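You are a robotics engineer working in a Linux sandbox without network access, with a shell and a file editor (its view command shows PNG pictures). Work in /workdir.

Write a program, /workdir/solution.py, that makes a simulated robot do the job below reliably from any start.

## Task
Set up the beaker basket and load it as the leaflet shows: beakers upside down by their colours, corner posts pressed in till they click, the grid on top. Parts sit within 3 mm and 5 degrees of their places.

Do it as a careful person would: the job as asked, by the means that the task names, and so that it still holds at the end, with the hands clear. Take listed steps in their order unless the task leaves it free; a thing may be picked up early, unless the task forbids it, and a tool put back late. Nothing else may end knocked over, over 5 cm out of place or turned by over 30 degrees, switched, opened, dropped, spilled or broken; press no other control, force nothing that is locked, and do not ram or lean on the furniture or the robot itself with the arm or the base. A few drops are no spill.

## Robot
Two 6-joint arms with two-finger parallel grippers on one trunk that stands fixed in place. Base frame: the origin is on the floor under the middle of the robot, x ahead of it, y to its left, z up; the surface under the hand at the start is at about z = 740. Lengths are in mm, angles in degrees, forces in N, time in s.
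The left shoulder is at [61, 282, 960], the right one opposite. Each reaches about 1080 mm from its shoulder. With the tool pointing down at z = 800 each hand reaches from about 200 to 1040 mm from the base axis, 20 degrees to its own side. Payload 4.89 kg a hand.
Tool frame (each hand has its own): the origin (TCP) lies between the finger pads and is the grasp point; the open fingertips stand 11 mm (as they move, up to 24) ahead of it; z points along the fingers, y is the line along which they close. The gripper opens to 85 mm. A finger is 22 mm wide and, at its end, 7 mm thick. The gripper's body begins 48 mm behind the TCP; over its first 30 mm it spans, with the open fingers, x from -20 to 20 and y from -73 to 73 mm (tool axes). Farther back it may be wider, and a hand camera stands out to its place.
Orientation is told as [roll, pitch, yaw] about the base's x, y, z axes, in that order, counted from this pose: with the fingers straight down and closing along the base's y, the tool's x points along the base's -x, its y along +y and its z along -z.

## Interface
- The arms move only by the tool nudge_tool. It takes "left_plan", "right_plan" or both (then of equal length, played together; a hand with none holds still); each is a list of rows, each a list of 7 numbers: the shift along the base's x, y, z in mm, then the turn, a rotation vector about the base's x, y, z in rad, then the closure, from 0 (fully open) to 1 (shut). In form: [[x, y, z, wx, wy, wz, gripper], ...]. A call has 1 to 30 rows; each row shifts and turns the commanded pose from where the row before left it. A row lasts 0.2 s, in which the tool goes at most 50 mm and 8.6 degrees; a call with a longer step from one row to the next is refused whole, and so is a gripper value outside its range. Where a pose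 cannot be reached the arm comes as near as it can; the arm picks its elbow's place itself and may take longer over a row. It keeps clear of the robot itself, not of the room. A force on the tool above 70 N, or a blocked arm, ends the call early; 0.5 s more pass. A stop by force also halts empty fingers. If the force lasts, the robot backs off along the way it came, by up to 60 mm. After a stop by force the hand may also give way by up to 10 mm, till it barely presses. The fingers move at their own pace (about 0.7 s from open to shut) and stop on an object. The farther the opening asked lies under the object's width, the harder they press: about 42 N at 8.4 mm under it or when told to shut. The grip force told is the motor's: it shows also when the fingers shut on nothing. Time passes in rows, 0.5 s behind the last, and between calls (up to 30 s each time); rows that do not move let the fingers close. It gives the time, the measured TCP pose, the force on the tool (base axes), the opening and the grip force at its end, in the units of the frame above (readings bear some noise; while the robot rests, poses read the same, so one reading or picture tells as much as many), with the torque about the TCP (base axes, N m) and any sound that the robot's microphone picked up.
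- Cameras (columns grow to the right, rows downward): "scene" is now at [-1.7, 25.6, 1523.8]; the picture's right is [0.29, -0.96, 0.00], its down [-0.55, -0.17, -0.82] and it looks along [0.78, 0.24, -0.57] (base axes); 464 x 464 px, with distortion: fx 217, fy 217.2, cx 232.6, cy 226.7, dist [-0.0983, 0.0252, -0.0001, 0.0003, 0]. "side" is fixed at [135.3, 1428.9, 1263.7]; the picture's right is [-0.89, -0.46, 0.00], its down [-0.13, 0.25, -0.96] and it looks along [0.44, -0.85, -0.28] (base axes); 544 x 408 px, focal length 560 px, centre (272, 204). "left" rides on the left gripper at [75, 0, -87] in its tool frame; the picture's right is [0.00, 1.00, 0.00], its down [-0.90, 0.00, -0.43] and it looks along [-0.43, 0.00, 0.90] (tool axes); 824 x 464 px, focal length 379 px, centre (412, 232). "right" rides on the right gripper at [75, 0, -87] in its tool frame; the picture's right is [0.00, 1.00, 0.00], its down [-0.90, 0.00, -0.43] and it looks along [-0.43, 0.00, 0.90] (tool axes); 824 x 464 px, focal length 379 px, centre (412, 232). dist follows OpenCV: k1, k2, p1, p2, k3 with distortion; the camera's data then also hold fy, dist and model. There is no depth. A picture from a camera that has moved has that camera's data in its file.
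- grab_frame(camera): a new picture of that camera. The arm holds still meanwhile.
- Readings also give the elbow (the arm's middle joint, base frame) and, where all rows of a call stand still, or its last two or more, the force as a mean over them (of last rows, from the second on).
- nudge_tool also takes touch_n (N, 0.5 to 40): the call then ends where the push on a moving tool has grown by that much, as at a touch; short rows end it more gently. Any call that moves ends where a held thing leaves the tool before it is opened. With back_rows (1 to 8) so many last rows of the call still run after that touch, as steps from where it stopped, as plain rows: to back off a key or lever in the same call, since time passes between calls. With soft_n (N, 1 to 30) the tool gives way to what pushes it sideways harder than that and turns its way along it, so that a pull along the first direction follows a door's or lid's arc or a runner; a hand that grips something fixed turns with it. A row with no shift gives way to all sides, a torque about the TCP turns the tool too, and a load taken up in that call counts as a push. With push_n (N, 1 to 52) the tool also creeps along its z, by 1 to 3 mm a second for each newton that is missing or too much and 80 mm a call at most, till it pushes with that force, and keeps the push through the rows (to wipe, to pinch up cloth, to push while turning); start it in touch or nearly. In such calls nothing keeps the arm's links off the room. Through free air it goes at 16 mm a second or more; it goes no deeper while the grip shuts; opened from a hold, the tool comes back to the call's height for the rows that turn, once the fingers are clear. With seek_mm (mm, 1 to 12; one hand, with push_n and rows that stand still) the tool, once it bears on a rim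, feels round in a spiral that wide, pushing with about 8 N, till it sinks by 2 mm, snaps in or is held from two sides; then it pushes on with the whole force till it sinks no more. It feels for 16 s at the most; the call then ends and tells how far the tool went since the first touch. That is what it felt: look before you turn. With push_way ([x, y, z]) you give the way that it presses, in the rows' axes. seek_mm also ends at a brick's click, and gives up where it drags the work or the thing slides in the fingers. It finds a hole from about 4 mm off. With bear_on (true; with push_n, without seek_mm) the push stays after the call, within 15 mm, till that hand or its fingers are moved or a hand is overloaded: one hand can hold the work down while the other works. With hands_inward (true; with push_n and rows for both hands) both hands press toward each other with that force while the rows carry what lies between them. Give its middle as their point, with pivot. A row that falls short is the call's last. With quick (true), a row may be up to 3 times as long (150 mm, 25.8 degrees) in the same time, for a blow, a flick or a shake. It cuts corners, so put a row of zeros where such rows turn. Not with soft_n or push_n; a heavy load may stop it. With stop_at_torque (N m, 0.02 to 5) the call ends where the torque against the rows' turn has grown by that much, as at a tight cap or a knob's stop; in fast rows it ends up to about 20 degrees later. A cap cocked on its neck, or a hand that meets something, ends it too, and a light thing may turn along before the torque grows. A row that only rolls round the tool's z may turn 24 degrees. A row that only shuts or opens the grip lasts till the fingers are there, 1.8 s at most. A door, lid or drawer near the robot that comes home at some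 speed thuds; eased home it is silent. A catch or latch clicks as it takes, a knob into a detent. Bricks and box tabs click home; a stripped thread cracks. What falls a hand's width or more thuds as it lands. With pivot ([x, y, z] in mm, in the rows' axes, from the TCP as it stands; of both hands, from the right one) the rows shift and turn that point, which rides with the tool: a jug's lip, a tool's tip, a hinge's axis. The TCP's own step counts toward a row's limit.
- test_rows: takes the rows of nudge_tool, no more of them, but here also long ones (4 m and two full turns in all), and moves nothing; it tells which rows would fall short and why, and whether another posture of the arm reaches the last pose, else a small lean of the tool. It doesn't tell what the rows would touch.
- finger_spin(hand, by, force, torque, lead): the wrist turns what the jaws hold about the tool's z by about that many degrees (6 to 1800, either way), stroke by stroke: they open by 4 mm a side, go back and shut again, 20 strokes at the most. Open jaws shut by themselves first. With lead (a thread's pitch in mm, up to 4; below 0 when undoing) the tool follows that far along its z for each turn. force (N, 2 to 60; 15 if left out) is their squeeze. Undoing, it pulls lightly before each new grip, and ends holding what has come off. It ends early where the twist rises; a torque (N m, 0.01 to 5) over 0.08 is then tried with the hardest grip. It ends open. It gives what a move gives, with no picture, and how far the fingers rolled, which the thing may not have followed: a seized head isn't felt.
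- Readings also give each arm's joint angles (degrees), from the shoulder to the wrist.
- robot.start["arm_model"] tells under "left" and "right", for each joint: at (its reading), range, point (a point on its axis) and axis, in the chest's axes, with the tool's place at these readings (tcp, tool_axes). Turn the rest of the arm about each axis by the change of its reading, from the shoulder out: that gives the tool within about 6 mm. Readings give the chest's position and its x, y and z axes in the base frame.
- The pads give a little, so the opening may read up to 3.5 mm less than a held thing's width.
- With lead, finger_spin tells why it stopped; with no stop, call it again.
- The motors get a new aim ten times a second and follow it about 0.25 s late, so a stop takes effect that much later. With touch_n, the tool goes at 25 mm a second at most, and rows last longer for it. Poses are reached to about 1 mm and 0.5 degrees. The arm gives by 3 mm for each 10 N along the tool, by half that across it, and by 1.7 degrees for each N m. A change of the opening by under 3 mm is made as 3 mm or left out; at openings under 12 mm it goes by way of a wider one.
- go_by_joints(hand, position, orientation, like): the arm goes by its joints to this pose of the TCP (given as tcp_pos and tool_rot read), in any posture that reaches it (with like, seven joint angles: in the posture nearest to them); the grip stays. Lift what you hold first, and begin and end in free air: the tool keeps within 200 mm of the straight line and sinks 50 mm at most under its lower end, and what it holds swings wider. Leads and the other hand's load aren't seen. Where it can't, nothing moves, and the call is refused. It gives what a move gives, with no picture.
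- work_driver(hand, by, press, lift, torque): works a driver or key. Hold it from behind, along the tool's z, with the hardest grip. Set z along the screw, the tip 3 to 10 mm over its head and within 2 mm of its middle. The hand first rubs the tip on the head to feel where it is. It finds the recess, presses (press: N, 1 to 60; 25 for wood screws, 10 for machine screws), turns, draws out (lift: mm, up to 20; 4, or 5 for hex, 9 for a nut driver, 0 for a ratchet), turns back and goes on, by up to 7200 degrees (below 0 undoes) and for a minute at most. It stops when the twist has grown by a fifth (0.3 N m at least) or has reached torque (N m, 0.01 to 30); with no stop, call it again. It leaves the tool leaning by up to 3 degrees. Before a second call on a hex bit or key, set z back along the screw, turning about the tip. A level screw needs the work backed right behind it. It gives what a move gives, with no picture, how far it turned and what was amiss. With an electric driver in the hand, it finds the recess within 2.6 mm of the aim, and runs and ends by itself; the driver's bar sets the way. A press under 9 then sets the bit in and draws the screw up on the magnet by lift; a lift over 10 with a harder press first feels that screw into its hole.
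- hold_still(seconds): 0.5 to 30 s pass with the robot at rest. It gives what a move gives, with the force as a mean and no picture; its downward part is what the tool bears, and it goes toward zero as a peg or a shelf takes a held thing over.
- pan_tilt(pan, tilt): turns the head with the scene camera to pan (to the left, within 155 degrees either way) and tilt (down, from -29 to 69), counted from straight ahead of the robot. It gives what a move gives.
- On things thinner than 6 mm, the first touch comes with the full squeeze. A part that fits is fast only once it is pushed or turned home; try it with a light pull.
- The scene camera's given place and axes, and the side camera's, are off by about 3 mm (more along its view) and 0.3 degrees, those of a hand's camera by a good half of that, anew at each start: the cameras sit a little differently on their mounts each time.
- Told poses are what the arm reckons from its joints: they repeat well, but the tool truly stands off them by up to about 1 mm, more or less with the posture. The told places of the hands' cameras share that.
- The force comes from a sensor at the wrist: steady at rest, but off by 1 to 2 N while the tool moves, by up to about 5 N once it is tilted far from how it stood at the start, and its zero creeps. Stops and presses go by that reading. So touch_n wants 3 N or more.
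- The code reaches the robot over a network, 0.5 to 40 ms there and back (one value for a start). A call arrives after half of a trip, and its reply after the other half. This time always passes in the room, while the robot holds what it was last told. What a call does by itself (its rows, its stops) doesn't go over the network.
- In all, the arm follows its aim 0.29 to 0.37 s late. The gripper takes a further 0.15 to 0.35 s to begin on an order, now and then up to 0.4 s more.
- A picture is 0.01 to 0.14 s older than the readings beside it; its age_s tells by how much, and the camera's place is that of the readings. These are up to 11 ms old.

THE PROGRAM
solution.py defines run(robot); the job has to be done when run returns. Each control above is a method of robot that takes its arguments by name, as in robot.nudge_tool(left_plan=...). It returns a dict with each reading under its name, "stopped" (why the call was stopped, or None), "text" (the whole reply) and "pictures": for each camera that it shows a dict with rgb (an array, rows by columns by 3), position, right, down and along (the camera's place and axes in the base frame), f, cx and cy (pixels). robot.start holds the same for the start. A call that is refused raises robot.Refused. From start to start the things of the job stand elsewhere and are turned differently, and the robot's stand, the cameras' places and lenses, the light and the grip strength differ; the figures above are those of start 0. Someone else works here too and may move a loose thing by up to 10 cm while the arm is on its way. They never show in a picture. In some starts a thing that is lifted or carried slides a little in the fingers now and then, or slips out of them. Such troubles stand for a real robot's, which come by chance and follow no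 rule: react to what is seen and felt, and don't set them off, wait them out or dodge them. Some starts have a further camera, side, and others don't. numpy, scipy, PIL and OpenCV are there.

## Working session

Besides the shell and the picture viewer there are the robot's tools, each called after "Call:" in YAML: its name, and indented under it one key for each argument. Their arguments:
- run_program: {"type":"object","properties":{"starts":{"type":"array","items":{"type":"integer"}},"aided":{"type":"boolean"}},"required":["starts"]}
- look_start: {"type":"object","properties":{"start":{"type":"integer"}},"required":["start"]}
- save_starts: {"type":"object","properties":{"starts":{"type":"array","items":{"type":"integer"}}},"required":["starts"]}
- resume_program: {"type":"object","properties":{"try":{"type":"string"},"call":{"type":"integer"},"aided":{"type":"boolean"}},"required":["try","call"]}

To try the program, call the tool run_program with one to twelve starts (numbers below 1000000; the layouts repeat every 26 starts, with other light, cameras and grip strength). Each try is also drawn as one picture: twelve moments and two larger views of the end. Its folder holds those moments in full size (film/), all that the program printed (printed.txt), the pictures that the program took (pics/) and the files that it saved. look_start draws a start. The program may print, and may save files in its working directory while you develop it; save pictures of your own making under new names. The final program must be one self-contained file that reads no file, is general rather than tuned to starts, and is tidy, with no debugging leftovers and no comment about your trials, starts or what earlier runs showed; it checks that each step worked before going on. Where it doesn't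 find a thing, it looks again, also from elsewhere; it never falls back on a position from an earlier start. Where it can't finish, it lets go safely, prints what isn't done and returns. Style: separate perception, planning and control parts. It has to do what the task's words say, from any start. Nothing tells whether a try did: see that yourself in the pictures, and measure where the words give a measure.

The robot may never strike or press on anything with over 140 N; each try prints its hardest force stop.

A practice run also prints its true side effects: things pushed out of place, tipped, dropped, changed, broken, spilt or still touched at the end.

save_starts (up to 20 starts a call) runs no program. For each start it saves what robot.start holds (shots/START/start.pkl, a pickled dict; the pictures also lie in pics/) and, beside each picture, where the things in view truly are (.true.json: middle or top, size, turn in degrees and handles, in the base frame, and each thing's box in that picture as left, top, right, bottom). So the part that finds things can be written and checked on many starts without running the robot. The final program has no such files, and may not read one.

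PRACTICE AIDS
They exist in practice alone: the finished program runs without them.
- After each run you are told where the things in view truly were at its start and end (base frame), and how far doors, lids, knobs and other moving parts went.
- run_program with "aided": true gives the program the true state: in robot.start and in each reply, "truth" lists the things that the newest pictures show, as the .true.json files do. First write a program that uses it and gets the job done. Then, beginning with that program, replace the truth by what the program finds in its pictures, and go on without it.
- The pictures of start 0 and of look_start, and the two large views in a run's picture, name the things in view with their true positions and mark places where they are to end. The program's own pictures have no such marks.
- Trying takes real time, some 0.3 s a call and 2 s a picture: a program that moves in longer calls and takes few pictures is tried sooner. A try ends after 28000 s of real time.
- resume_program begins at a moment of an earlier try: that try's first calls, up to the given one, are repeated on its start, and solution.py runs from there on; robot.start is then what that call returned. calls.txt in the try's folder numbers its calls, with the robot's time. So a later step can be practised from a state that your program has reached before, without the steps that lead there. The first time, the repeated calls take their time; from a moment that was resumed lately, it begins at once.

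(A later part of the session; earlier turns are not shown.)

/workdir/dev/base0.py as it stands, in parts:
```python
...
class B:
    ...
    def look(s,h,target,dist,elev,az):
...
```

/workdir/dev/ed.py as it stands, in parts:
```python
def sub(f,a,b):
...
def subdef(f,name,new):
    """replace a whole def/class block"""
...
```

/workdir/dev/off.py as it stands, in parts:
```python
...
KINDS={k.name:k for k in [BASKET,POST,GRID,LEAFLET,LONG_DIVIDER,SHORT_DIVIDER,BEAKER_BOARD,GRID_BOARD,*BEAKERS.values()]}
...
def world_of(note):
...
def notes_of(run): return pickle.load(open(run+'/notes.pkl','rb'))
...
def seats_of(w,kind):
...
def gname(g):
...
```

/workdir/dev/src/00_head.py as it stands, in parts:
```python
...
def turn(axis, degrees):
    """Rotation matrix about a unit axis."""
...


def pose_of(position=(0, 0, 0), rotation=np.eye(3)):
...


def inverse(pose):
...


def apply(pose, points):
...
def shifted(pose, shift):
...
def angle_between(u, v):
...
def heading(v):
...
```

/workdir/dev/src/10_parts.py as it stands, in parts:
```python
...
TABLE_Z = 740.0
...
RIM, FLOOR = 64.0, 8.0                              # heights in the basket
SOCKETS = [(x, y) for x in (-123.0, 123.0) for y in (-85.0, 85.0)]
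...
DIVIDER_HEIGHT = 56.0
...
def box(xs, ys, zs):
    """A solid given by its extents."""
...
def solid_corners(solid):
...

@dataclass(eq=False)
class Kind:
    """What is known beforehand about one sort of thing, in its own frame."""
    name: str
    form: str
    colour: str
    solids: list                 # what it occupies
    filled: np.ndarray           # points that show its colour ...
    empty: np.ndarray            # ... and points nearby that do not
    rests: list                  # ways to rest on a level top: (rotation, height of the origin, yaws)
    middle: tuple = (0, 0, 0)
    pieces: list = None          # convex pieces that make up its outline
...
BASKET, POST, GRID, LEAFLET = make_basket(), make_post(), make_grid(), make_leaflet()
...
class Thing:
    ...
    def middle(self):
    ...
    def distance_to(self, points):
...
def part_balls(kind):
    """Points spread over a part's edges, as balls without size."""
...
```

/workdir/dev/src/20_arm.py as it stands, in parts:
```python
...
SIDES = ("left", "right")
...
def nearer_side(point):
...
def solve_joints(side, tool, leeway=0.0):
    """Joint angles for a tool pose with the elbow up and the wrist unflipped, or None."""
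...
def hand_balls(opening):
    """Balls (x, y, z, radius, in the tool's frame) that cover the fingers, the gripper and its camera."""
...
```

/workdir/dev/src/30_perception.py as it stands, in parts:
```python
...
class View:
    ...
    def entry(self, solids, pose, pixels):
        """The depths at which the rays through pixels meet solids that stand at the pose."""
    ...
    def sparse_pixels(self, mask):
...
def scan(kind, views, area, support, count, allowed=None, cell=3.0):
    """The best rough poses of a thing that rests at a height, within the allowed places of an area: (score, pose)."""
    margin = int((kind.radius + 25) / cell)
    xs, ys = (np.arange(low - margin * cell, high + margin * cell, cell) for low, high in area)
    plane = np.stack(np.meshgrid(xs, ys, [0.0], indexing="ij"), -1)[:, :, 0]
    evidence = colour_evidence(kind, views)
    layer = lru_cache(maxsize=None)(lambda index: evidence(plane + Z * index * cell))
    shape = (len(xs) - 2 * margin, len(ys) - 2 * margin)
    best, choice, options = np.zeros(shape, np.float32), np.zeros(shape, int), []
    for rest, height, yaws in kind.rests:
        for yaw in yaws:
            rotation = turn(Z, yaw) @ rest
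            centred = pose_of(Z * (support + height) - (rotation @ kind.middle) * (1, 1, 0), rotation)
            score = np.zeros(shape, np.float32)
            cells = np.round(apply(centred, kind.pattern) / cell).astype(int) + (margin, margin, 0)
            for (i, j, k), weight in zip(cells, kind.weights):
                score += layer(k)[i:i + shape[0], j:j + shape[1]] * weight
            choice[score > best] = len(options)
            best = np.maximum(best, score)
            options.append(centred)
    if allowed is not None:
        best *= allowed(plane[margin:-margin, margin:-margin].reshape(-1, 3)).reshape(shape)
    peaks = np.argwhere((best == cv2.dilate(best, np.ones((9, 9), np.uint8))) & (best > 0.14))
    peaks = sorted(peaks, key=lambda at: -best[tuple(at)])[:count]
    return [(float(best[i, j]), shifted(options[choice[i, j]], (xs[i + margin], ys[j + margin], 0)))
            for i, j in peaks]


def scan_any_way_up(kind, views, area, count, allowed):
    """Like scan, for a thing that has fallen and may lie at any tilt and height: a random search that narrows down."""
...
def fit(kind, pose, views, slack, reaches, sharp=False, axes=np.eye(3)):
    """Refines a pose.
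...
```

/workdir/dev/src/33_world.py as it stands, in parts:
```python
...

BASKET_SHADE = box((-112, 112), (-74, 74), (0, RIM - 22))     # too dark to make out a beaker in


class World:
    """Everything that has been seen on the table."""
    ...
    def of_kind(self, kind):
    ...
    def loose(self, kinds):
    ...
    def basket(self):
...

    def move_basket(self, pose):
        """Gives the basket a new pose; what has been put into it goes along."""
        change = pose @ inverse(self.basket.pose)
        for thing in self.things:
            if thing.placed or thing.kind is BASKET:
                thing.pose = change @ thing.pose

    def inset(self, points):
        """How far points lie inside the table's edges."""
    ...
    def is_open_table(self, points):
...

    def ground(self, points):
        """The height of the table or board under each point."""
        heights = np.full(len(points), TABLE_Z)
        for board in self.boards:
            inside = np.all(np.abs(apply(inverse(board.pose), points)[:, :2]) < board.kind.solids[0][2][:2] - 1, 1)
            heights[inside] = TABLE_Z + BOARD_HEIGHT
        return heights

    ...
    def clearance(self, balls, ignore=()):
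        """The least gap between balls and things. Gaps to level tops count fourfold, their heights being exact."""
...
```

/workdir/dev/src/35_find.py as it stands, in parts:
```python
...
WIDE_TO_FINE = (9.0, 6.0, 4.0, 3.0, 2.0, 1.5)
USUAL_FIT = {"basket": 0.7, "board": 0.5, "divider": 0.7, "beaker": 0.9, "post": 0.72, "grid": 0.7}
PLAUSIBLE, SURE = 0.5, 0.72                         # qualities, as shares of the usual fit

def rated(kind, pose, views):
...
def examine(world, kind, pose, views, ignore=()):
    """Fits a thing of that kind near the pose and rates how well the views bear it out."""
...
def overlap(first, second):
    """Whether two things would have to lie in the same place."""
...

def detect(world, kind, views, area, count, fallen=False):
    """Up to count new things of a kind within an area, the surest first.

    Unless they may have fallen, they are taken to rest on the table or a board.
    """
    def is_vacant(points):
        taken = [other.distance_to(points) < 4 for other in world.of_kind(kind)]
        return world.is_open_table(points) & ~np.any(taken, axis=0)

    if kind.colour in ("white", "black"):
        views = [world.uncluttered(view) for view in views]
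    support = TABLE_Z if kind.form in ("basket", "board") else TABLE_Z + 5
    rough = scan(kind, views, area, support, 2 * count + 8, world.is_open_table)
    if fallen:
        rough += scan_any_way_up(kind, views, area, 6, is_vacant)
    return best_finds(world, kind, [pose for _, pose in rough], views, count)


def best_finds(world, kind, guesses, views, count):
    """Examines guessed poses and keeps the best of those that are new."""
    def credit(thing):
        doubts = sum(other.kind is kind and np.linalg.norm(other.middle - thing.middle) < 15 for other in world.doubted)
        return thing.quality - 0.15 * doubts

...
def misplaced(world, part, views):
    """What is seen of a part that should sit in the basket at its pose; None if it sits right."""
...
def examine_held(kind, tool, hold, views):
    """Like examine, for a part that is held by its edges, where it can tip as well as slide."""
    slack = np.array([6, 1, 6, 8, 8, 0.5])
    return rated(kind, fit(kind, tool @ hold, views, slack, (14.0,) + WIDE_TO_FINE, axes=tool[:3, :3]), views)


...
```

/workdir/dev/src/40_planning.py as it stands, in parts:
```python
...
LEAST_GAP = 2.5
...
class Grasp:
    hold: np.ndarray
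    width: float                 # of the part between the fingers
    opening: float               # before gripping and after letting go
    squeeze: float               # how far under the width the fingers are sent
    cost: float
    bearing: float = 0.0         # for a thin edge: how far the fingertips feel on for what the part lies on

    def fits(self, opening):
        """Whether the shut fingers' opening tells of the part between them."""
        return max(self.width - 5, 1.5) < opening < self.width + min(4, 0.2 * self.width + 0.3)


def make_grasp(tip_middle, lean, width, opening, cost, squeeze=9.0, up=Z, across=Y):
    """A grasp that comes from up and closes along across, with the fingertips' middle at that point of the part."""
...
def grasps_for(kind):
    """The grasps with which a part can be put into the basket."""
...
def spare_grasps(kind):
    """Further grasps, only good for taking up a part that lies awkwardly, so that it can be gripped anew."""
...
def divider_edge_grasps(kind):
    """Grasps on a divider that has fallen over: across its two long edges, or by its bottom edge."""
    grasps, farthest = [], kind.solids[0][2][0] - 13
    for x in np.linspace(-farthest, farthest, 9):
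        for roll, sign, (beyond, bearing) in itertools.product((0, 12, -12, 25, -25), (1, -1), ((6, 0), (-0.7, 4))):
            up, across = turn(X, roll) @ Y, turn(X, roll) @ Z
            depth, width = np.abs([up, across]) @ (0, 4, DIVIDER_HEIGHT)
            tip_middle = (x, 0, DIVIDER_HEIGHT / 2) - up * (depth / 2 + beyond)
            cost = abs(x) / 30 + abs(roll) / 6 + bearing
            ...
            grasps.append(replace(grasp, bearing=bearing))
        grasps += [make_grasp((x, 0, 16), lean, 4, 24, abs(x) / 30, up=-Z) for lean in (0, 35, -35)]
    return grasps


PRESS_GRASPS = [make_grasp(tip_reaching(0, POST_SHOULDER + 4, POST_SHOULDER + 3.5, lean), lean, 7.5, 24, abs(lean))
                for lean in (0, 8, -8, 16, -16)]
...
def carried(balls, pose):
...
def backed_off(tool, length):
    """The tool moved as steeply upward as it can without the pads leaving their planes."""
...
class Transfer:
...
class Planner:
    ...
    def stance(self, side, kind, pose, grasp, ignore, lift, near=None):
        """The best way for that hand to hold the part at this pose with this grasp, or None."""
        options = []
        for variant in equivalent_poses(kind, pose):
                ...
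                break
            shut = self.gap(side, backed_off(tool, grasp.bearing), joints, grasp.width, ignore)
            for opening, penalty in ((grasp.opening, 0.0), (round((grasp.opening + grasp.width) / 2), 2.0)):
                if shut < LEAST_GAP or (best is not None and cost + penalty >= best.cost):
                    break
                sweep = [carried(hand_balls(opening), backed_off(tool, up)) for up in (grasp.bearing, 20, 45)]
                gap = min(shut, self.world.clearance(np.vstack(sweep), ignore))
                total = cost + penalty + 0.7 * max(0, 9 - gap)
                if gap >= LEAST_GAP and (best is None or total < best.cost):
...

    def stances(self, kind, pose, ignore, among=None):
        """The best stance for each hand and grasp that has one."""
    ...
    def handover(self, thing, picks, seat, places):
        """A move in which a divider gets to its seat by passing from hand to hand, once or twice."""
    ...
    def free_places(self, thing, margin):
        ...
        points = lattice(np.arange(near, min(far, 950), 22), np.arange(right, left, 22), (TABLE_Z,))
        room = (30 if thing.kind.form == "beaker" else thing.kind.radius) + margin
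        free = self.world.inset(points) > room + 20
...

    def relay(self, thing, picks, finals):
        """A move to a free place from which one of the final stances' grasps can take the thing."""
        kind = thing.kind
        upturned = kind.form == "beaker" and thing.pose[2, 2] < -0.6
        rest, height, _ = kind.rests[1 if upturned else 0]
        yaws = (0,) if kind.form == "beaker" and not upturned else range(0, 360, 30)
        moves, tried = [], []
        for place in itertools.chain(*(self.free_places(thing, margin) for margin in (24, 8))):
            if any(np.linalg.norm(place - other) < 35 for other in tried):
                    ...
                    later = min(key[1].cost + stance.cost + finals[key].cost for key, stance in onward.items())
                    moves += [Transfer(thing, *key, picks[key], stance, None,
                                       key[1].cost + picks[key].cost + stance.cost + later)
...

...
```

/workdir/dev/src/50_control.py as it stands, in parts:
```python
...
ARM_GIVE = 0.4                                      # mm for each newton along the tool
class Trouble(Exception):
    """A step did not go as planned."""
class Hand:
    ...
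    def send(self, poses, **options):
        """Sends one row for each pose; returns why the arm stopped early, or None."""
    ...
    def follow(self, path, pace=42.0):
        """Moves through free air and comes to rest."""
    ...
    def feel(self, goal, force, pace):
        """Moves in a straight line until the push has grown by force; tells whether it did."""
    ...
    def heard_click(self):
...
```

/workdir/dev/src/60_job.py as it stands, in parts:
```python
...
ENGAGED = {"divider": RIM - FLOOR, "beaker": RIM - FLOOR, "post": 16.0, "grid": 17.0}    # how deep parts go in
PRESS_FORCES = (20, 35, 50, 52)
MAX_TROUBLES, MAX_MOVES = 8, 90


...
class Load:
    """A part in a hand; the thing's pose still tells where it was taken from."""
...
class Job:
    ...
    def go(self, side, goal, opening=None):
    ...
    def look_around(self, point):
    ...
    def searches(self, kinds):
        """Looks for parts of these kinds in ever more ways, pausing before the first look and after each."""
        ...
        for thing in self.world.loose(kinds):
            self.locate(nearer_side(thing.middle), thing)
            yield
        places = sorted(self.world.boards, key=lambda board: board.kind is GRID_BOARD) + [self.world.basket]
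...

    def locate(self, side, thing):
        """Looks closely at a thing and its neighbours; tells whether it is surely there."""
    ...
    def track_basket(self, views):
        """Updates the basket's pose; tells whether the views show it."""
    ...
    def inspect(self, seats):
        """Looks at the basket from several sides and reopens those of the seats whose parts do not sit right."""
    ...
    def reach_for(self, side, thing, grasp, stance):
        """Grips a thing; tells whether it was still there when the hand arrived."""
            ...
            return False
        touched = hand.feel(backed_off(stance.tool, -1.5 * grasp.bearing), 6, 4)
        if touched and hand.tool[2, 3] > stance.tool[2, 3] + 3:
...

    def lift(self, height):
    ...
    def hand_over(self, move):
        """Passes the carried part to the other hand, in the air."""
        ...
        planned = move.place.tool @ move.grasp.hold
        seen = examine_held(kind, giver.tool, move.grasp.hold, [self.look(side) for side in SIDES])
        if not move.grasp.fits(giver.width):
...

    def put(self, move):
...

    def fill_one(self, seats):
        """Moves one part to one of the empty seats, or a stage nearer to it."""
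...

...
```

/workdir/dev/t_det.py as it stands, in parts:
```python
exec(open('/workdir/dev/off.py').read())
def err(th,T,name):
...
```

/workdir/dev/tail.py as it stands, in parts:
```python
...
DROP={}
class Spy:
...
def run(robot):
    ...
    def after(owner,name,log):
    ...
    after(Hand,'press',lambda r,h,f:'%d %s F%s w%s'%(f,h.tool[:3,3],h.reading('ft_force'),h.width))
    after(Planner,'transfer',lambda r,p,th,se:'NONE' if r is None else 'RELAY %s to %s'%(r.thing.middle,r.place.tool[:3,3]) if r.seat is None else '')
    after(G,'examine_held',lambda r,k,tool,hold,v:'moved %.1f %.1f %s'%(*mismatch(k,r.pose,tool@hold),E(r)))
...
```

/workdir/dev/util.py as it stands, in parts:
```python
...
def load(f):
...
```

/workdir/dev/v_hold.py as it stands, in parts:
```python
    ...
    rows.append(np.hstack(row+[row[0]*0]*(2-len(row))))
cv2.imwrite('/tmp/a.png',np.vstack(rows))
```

```bash
cd /workdir; export OMP_NUM_THREADS=1; cat >> dev/off.py <<'E'
def world_at(r,call):
    N=[x for x in notes_of('/workdir/runs/'+r) if x['n']<=call][-1]; w=world_of(N); w.table=N['table']; return w,N
def plan_view(w,c,half=150,size=400,extra=()):
    im=np.full((size,size,3),235,np.uint8); k=size/2/half
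    px=lambda P:np.round(np.c_[size/2-(P[:,1]-c[1])*k,size/2-(P[:,0]-c[0])*k]).astype(np.int32)
    C={'grey':(130,130,130),'yellow':(0,200,230),'white':(255,255,255),'red':(40,40,220),'blue':(220,90,30),'black':(0,0,0),'green':(40,150,40),'teal':(190,180,90),'ink':(200,160,200)}
    items=[]
    for t in w.things:
        for s in (t.kind.pieces if t.kind.form=='grid' else [solid_corners(s) for s in t.kind.solids]):
            P=apply(t.pose,s)
            if t.kind is LEAFLET: P=P[:,:]; 
            items.append((P[:,2].max() if t.kind is not LEAFLET else 0,P,C[t.kind.colour]))
    for z,P,col in sorted(items,key=lambda i:i[0]):
        h=cv2.convexHull(px(P)); cv2.fillConvexPoly(im,h,col); cv2.polylines(im,[h],True,(60,60,60))
    for P in extra: cv2.polylines(im,[cv2.convexHull(px(P))],True,(255,0,255))
    return im
E
cat > /tmp/t.py <<'E'
exec(open('/workdir/dev/off.py').read())
ims=[]
for r,call,c in (('78',470,(712,138)),('79',398,(931,189)),('80',100,(682,498)),('81',95,(789,354)),('82',149,(735,-48)),('85',596,(758,-39)),('86',314,(1070,-110)),('87',149,(771,320))):
    w,N=world_at('016_start'+r,call); im=plan_view(w,c,130,320); cv2.putText(im,r,(5,20),0,.7,(0,0,255),2); ims.append(im)
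cv2.imwrite('/tmp/a.png',np.vstack([np.hstack(ims[:4]),np.hstack(ims[4:])]))
E
python3 /tmp/t.py; sed -n '/DROP 412/,$p' runs/016_start78/printed.txt | cut -c1-200 | head -32; sed -n '/DROP 82/,$p' runs/016_start80/printed.txt | cut -c1-160 | grep -v track_b | head -22
```

```text
   # DROP 412 corner post [698.0, 128.2, 909.2]
Trouble: the part slipped out of the fingers.
420 track_basket 3 basket q0.88 (true-est 0.7 -0.3 0.0 y0.3 t-0.0)
428 look_around [698.  128.2 909.2] lacking ['corner post']
      odd corner post [712.0, 138.0, 813.0] yaw 167 tilt 90 seen 68 off
432 locate left True corner post q1.00 (true-est -0.4 -0.5 0.2 y0.0 t0.0)
435 is_still_there True d1.0 corner post q0.90 (true-est -0.3 -1.4 0.3 y0.0 t0.0)
   # DROP 440 corner post [664.9, -162.6, 898.6]
Trouble: the part slipped out of the fingers.
448 track_basket 3 basket q0.90 (true-est 0.6 -0.3 0.0 y0.3 t-0.0)
457 look_around [ 664.9 -162.6  898.6] lacking ['corner post']
      odd corner post [712.0, 138.0, 813.0] yaw 167 tilt 90 seen 69 off
462 locate left True corner post q1.03 (true-est 0.6 -0.6 0.2 y0.0 t0.0)
465 is_still_there True d0.7 corner post q0.99 (true-est 0.5 -1.4 0.2 y0.0 t0.0)
473 track_basket 2 basket q0.94 (true-est 0.5 -0.6 0.0 y0.2 t-0.0)
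473 measure_hold 2 corner post slid 1.8 0.4 q0.24 (true-est 0.3 -1.2 0.3 y0.0 t-0.5)
Trouble: the left hand fell short of its aim.
Trouble: the left hand fell short of its aim.
Not done: corner post, corner post, corner post, hold-down grid.
                                                                                                                                                                                                        
   # DROP 82 long divider [732.0, 521.0, 853.2]
Trouble: the part slipped out of the fingers.
97 look_around [732.  521.  853.2] lacking []
      odd long divider [682.0, 498.0, 764.0] yaw -96 tilt 114 seen 1 off
97 transfer RELAY [681.9 497.5 763.6] to [629.  -63.6 869.8]
101 locate left True long divider q1.30 (true-est 0.2 0.3 0.6 y0.1 t1.5)
101 transfer RELAY [681.8 497.7 763.4] to [629.  -63.6 869.8]
104 is_still_there True d0.5 long divider q1.32 (true-est -0.2 0.5 0.5 y0.1 t1.5)
107 reach_for edge [-1.8 -0.2  4. ] w47.6 F[-0.7, -0.5, 3.6]
Trouble: the long divider is not between the fingers.
122 look_around [681.8 497.7 763.4] lacking []
      odd long divider [674.0, 500.0, 761.0] yaw -92 tilt 111 seen 0 off
122 transfer RELAY [673.8 500.  760.8] to [629.  -63.6 869.8]
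126 locate left True long divider q1.30 (true-est 0.1 0.2 2.2 y0.4 t2.9)
126 transfer RELAY [673.9 499.8 758.8] to [625.4 -55.7 861.1]
129 is_still_there True d1.0 long divider q1.32 (true-est -0.6 -0.6 2.1 y0.5 t2.9)
   # 132 ['stopped in row 3 (left hand): the held thing left the tool; the commanded pose is now the measured one']
Trouble: the part slipped out of the fingers.
Not done: long divider, short divider, short divider, red beaker, red beaker, blue beaker, blue beaker, red beaker, red beaker, corner post, corner post, corner
                                                                                                                                                                
```

View /tmp/a.png

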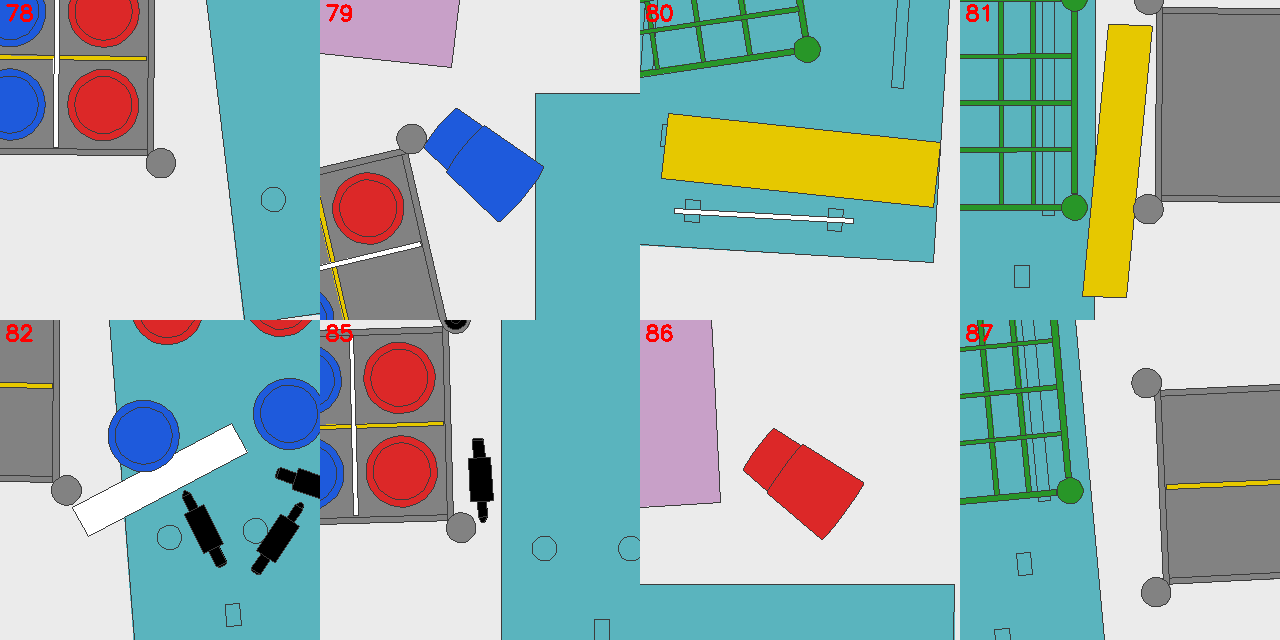

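```bash
cd /workdir; export OMP_NUM_THREADS=1; cat > /tmp/e.py <<'E'
exec(open('/workdir/dev/ed.py').read())
sub('40','''    bearing: float = 0.0         # for a thin edge: how far the fingertips feel on for what the part lies on
''','''    bearing: float = 0.0         # at a thin edge the fingertips feel for what it lies on, and need less of a gap
''')
sub('40','''            shut = self.gap(side, backed_off(tool, grasp.bearing), joints, grasp.width, ignore)
''','''            shut = self.gap(side, tool, joints, grasp.width, ignore) + grasp.bearing
''')
sub('40','''                sweep = [carried(hand_balls(opening), backed_off(tool, up)) for up in (grasp.bearing, 20, 45)]
                gap = min(shut, self.world.clearance(np.vstack(sweep), ignore))
''','''                down, *above = (carried(hand_balls(opening), backed_off(tool, up)) for up in (0, 20, 45))
                gap = min(shut, self.world.clearance(down, ignore) + grasp.bearing,
                          self.world.clearance(np.vstack(above), ignore))
''')
sub('40','((6, 0), (-0.7, 4))','((6, 0), (-1.5, 3))')
sub('40','''across its two long edges, or by its bottom edge."""''','''across its two long edges, or by the faces at one of them."""''')
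sub('40','''        grasps += [make_grasp((x, 0, 16), lean, 4, 24, abs(x) / 30, up=-Z) for lean in (0, 35, -35)]
''','''        grasps += [make_grasp((x, 0, z), lean, 4, 24, abs(x) / 60, up=up)
                   for z, up in ((DIVIDER_HEIGHT - 14, Z), (14, -Z)) for lean in (0, 25, -25, 45, -45)]
''')
sub('40','''PRESS_GRASPS = [''','''FINGERTIP_TOUCHES = [make_grasp(turn(Y, -lean) @ X * 11 * (lean > 0), lean, 0, 0, lean / 8) for lean in (0, 15, 30, 45)]
PRESS_GRASPS = [''')
sub('40','''@dataclass(eq=False)
class Seat:''','''@dataclass(eq=False)
class Drag:
    """A fingertip on top of a part that cannot be gripped where it lies, and how far to draw it."""
    thing: Thing
    side: str
    touch: Stance
    shift: np.ndarray


@dataclass(eq=False)
class Seat:''')
subdef('40','transfer','''
    def next_move(self, things, seats):
        """The easiest move of one of the things to one of the seats, else to a place on the way there."""
        things = [thing for thing in things if self.world.is_over_basket(thing.middle)] or things
        picks = {thing: self.stances(thing.kind, thing.pose, [thing]) for thing in things}
        places = {}
        for seat in seats:
            goal = Thing(seat.kind, self.world.basket.pose @ seat.pose)
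            in_the_way = [thing for thing in things if np.linalg.norm(thing.middle - goal.middle) < 25]
            places[seat] = self.stances(seat.kind, goal.pose, things if len(things) == 1 else in_the_way)
        direct = [Transfer(thing, *key, pick, places[seat][key], seat, key[1].cost + pick.cost + places[seat][key].cost)
                  for thing, seat in itertools.product(things, seats) if thing.kind is seat.kind
                  for key, pick in picks[thing].items() if key in places[seat]]
        if direct:
            hardness = {seat: min([key[1].cost + stance.cost for key, stance in places[seat].items()], default=0)
                        for seat in seats}
            return min(direct, key=lambda move: move.cost - 1.2 * hardness[move.seat])
        indirect = (self.indirect_move(thing, picks[thing], places) for thing in things)
        return next(filter(None, itertools.chain(indirect, map(self.drag, things))), None)

    def spare_stances(self, thing, pose):
        return self.stances(thing.kind, pose, [thing], itertools.product(SIDES, spare_grasps(thing.kind)))

    def indirect_move(self, thing, picks, places):
        """A move that changes the grip on a thing; places holds the stances at each seat."""
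        picks = picks | self.spare_stances(thing, thing.pose)
        places = {seat: stances for seat, stances in places.items() if stances and seat.kind is thing.kind}
        if not picks or not places:
            return None
        if thing.kind.form == "divider":
            return self.handover(thing, picks, *next(iter(places.items())))
        return self.relay(thing, picks, {key: stance for stances in places.values() for key, stance in stances.items()})

    def drag(self, thing):
        """A way to draw a lying thing to where there is room to grip it, or None. Round things go lengthwise."""
        kind, axis = thing.kind, thing.pose[:3, 1 if thing.kind.form == "divider" else 2]
        if kind is GRID or abs(angle_between(axis, Z) - 90) > 20 * kind.round + 90 * (not kind.round) or (not kind.round and abs(axis[2]) < 0.6):
            return None
        column = thing.middle + Z * np.arange(40, 0, -0.5)[:, None]
        top = column[np.argmax(thing.distance_to(column) < 0.5)]
        balls = carried(part_balls(kind), thing.pose)
        allowed = min(self.world.clearance(balls + (0, 0, 1.5, 0), [thing]), 2.0) - 1.0
        shifts = []
        for yaw in (heading(axis) + np.arange(0, 360, 180 if kind.round else 30)):
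            for length in range(10, 101, 10):
                shift = turn(Z, yaw) @ X * length
                if (self.world.clearance(balls + (*shift[:2], 1.5, 0), [thing]) < allowed
                        or self.world.inset(thing.middle[None] + shift)[0] < 45):
                    break
                shifts += [shift] * (length % 20 == 0)
        touches = self.stances(POST, pose_of(top), [thing], itertools.product(SIDES, FINGERTIP_TOUCHES))
        best = None
        for shift in sorted(shifts, key=np.linalg.norm):
            takes = self.stances(kind, shifted(thing.pose, shift), [thing]) | self.spare_stances(thing, shifted(thing.pose, shift))
            for (side, grasp), touch in touches.items() if takes else ():
                way = [shifted(touch.tool, shift * share) for share in (0.25, 0.5, 0.75, 1.0)]
                joints = [solve_joints(side, tool) for tool in way]
                if all(angles is not None and self.gap(side, tool, angles, 0, [thing]) >= LEAST_GAP
                       for tool, angles in zip(way, joints)):
                    cost = grasp.cost + touch.cost + np.linalg.norm(shift) / 30 - 3 * np.log(len(takes))
                    best = (cost, Drag(thing, side, touch, shift)) if best is None or cost < best[0] else best
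        return None if best is None else best[1]
''')
sub('40','''        upturned = kind.form == "beaker" and thing.pose[2, 2] < -0.6
        rest, height, _ = kind.rests[1 if upturned else 0]
        yaws = (0,) if kind.form == "beaker" and not upturned else range(0, 360, 30)
        moves, tried = [], []
''','''        rests = [(turn(Z, yaw) @ rest, height) for rest, height, yaws in kind.rests[:1 + (kind.form == "beaker")]
                 for yaw in (yaws if len(yaws) == 1 else range(0, 360, 30))]
        moves, tried = [], []
''')
sub('40','''            for yaw in yaws:
                pose = pose_of(place + Z * height, turn(Z, yaw) @ rest)
''','''            for rotation, height in rests:
                pose = pose_of(place + Z * height, rotation)
''')
sub('40','''                    moves += [Transfer(''','''                    later += 10 * (kind.form == "beaker" and rotation[2, 2] < 0.5)
                    moves += [Transfer(''')
sub('40','''        room = (30 if thing.kind.form == "beaker" else thing.kind.radius) + margin''','''        room = (30 if thing.kind.form == "beaker" and thing.pose[2, 2] > 0.5 else thing.kind.radius) + margin''')
sub('33','''    def ground(self''','''    def is_over_basket(self, point):
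        return bool(np.all(np.abs(apply(inverse(self.basket.pose), point)[:2]) < np.abs(SOCKETS[0]) + 10)
                    and point[2] > TABLE_Z + 15)

    def ground(self''')
subdef('33','uncluttered','''
    def uncluttered(self, view, clutter):
        """The view without the floor and these kinds of things, which have white and black in them."""
        pixels = view.sparse_pixels(view.clear)
        top = box(*((low + 5, high - 5) for low, high in self.table), (TABLE_Z - 1, TABLE_Z))
        covered = np.isinf(view.entry([top], np.eye(4), pixels))
        for thing in self.things:
            if thing.kind in clutter:
                covered |= np.isfinite(view.entry(CLUTTER_BOUNDS[thing.kind], thing.pose, pixels))
        return view.without(pixels[covered])
''')
sub('33','''# too dark to make out a beaker in
''','''# too dark to make out a beaker in
CLUTTER_BOUNDS = {LEAFLET: [box((-222, 222), (-14, 305), (-60, 8))],
                  BASKET: [box((-117, 117), (-79, 79), (0, RIM))] + BASKET.solids[5:]}
''')
subdef('35','detect','''
def detect(world, kind, views, area, count, fallen=False):
    """Up to count new things of a kind within an area, the surest first.

    Unless they may have fallen, they are taken to rest on the table or a board.
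    """
    def is_vacant(points):
        taken = [other.distance_to(points) < 4 for other in world.of_kind(kind)]
        return world.is_open_table(points) & ~np.any(taken, axis=0)

    def without(*clutter):
        return [world.uncluttered(view, clutter) for view in views] if kind.colour in ("white", "black") else views

    support, plain = TABLE_Z if kind.form in ("basket", "board") else TABLE_Z + 5, without(LEAFLET, BASKET)
    found = examine_new(world, kind, scan(kind, plain, area, support, 2 * count + 8, world.is_open_table), plain)
    if fallen:
        found += examine_new(world, kind, scan_any_way_up(kind, without(LEAFLET), area, 8, is_vacant), without(LEAFLET))
    things = []
    for thing in sorted(found, key=world.credit, reverse=True):
        if world.credit(thing) >= PLAUSIBLE and is_new(world, thing) and not any(overlap(other, thing) for other in things):
            things.append(thing)
    return things[:count]
''')
subdef('35','best_finds','''
def is_new(world, thing):
    return not any(overlap(other, thing) for other in world.things
                   if other.kind.form != "board" or thing.kind.form == "board")


def examine_new(world, kind, guesses, views):
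    return [examine(world, kind, pose, views) for _, pose in guesses if is_new(world, Thing(kind, pose))]
''')
sub('33','''    def move_basket(''','''    def doubt(self, thing):
        self.things.remove(thing)
        self.doubted.append(thing)

    def credit(self, thing):
        """A find's quality, less something for each like find at its place that came to nothing."""
        doubts = sum(other.kind is thing.kind and np.linalg.norm(other.middle - thing.middle) < 15
                     for other in self.doubted)
        return thing.quality - 0.15 * min(doubts, 2)

    def move_basket(''')
sub('35','''np.array([6, 1, 6, 8, 8, 0.5])
    return rated(kind, fit(kind, tool @ hold, views, slack, (14.0,) + WIDE_TO_FINE,''','''np.array([2, 1, 4, 8, 6, 0.5])
    return rated(kind, fit(kind, tool @ hold, views, slack, WIDE_TO_FINE,''')
sub('60','''            self.locate(nearer_side(thing.middle), thing)
''','''            if self.locate(nearer_side(thing.middle), thing) and thing.quality < BEYOND_DOUBT:
                self.world.doubt(thing)
''')
sub('35','PLAUSIBLE, SURE = 0.5, 0.72                         #','PLAUSIBLE, SURE, BEYOND_DOUBT = 0.5, 0.72, 0.85     #')
subdef('60','fill_one','''
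    def drag(self, move):
        hand, above = self.hands[move.side], shifted(move.touch.tool, Z * 20)
        self.busy_at = move.thing.middle + move.shift
        self.go(move.side, shifted(move.touch.tool, Z * move.touch.lift), 0.0)
        hand.follow([above], 25)
        if hand.feel(shifted(above, -Z * 26), 4, 2):
            hand.send([shifted(hand.tool, -Z * DRAG_FORCE * ARM_GIVE)] * 3)
            hand.feel(shifted(hand.aim, move.shift), 20, 4)
        hand.follow([shifted(hand.tool, Z * move.touch.lift)], 15)
        self.look_around(self.busy_at)

    def take(self, move):
        """Grips a thing and lifts it; tells whether it was still there."""
        hand, thing = self.hands[move.side], move.thing
        if not self.reach_for(move.side, thing, move.grasp, move.pick):
            return False
        if not move.grasp.fits(hand.width):
            self.world.doubt(thing)
            raise Trouble(f"the {thing.kind.name} is not between the fingers")
        self.world.things.remove(thing)
        deeper = apply(inverse(move.pick.tool), hand.tool[:3, 3])[2] if move.grasp.bearing else 0.0
        self.load = Load(move.side, thing, replace(move.grasp, hold=shifted(move.grasp.hold, -Z * deeper)))
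        self.lift(move.pick.lift)
        return True

    def transfer(self, move):
        if not self.take(move):
            return
        while move.onward:
            self.hand_over(move)
            move = move.onward
        self.put(move)
        part, seat = move.thing, move.seat
        if seat:
            part.pose, part.placed = self.world.basket.pose @ seat.pose, True
            seat.part, seat.clicked = part, part.kind is POST and self.hands[move.side].heard_click()
            views = [self.look(side) for side in SIDES]
            if not self.track_basket(views) or misplaced(self.world, part, views):
                self.inspect([seat])

    def fill_one(self, seats):
        """Moves one part to one of the empty seats, or a stage nearer to it."""
        kinds = {seat.kind for seat in seats}
        moves = (self.planner.next_move(self.world.loose(kinds), seats) for _ in self.searches(kinds))
        move = next(filter(None, moves), None)
        if move is None:
            raise Trouble(f"no {seats[0].kind.form} was found that can be taken")
        if self.locate(move.side, move.thing):
            move = self.planner.next_move([move.thing], [seat for seat in seats if seat.kind is move.thing.kind])
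            if isinstance(move, Drag):
                self.drag(move)
            elif move is not None:
                self.transfer(move)
''')
sub('60','-1.5 * grasp.bearing','-2.3 * grasp.bearing')
sub('60','seen = examine_held(kind, giver.tool, move.grasp.hold,','seen = examine_held(kind, giver.tool, self.load.grasp.hold,')
sub('60','''PRESS_FORCES = (20, 35, 50, 52)
''','''PRESS_FORCES = (20, 35, 50, 52)
DRAG_FORCE = 5.0
''')
sub('/workdir/dev/tail.py',"""after(Planner,'transfer',lambda r,p,th,se:'NONE' if r is None else ""","""after(Planner,'next_move',lambda r,p,th,se:'NONE' if r is None else 'DRAG %s %s by %s'%(r.thing.kind.name,r.thing.middle,r.shift) if isinstance(r,Drag) else """)
sub('/workdir/dev/rep.py','|DROP|','|DROP|DRAG|')
E
python3 /tmp/e.py
cat > dev/t_plan.py <<'E'
exec(open('/workdir/dev/off.py').read())
for arg in sys.argv[1:]:
    r,call,name=arg.split(':'); kind=next(k for n,k in KINDS.items() if name in n)
    w,N=world_at(r,int(call)); pl=Planner(w)
    for t in w.loose([kind]):
        if kind.form=='divider' and t.pose[2,2]>.99: continue
        t0=time.time(); m=pl.next_move([t],seats_of(w,kind)); print(arg,t.middle,t.pose[:3,2],'%.1fs'%(time.time()-t0))
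        if not m: print('  picks',[(k[0][0],gname(k[1])) for k in pl.stances(kind,t.pose,[t],itertools.product(SIDES,grasps_for(kind)+spare_grasps(kind)))][:10])
        if isinstance(m,Drag): print('   drag',m.side,m.touch.tool[:3,3],m.touch.tool[:3,2],m.shift); continue
        while m:
            print('  ',m.side,inverse(m.grasp.hold)[:3,3],'w%.0f b%.0f'%(m.grasp.width,m.grasp.bearing),'pick',m.pick.tool[:3,3],m.pick.tool[:3,2],'c%.1f'%m.pick.cost,'place',m.place.tool[:3,3],m.place.tool[:3,2],bool(m.seat)); m=m.onward
E
(python3 dev/t_plan.py 016_start79:398:blue 016_start80:101:long 016_start80:126:long 016_start81:95:long 016_start87:160:short > /tmp/o1 2>&1 & python3 dev/t_plan.py 016_start82:149:short 016_start85:596:post 016_start86:314:red > /tmp/o2 2>&1; wait); cat /tmp/o1 /tmp/o2
```

```text
016_start79:398:blue [930.45 189.08 766.27] [ 0.63  0.77 -0.12] 8.6s
   left [-11.17   0.    11.27] w56 b0 pick [911.61 166.12 781.02] [ 0.35  0.42 -0.84] c0.6 place [852.   -31.7  787.29] [-0.   -0.58 -0.81] False
016_start80:101:long [681.94 497.54 763.64] [-0.91  0.11 -0.4 ] 0.5s
   left [73.5  13.3  25.17] w56 b3 pick [671.4  424.45 775.25] [ 0.2   0.   -0.98] c4.9 place [629.75 -65.14 868.05] [ 0.3  -0.64 -0.71] False
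   right [115.32   0.    28.  ] w4 b0 pick [ 690.25 -194.86  991.95] [-0.3   0.64 -0.71] c0.0 place [ 682.21 -177.63 1038.99] [-0.3   0.64 -0.71] False
   left [ 0.    0.   61.32] w4 b0 pick [637.79 -82.37 981.01] [ 0.3  -0.64 -0.71] c0.0 place [834.21 207.84 809.32] [ 0.  0. -1.] True
016_start80:126:long [673.8  500.   760.76] [-0.93  0.04 -0.36] 0.4s
   left [98.   13.3  25.17] w56 b3 pick [667.63 402.28 774.94] [ 0.16 -0.01 -0.99] c1.5 place [626.09 -57.29 859.39] [ 0.3  -0.64 -0.71] False
   right [115.32   0.    28.  ] w4 b0 pick [ 693.91 -202.71 1000.61] [-0.3   0.64 -0.71] c0.0 place [ 682.21 -177.63 1038.99] [-0.3   0.64 -0.71] False
   left [ 0.    0.   61.32] w4 b0 pick [637.79 -82.37 981.01] [ 0.3  -0.64 -0.71] c0.0 place [834.46 207.99 809.32] [ 0.  0. -1.] True
016_start81:95:long [788.39 356.56 770.  ] [-0.01 -0.58  0.82] 0.7s
   right [-90.7   0.   59.2] w4 b0 pick [697.9  347.14 800.37] [ 0.71  0.34 -0.62] c3.4 place [642.12 -38.34 946.37] [ 0.16  0.35 -0.92] False
   left [ 0.    0.   61.32] w4 b0 pick [677.88  38.34 913.63] [-0.16 -0.35 -0.92] c0.0 place [833.98 208.14 809.32] [ 0.  0. -1.] True
016_start87:160:short [771.29 319.73 761.54] [ 0.1  -0.69  0.72] 0.7s
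  picks []
016_start82:149:short [735.42 -47.58 774.31] [0.37 0.2  0.91] 1.0s
   left [-45.     0.    66.32] w4 b0 pick [728.68  -0.17 808.96] [-0.37 -0.2  -0.91] c6.7 place [636.   -78.52 900.3 ] [ 0.3  -0.64 -0.71] False
   right [77.32  0.   28.  ] w4 b0 pick [ 684.   -181.48  959.7 ] [-0.3   0.64 -0.71] c0.0 place [740.18 217.5  953.33] [ 0.3   0.64 -0.71] False
   left [22.    0.   61.32] w4 b0 pick [779.82 302.5  906.67] [-0.3  -0.64 -0.71] c0.0 place [834.65 188.94 809.32] [ 0.  0. -1.] True
016_start85:596:post [758.08 -39.13 748.75] [-1.   -0.06  0.  ] 11.5s
   drag right [755.17 -48.08 783.21] [ 0.22  0.67 -0.71] [39.92  2.59  0.  ]
016_start86:314:red [1070.42 -109.93  765.75] [ 0.59  0.8  -0.07] 4.5s
   right [-11.17   0.    11.27] w56 b0 pick [1050.59 -132.99  778.98] [ 0.47  0.38 -0.8 ] c2.5 place [ 867.15 -139.24  787.29] [-0.29  0.51 -0.81] False
```

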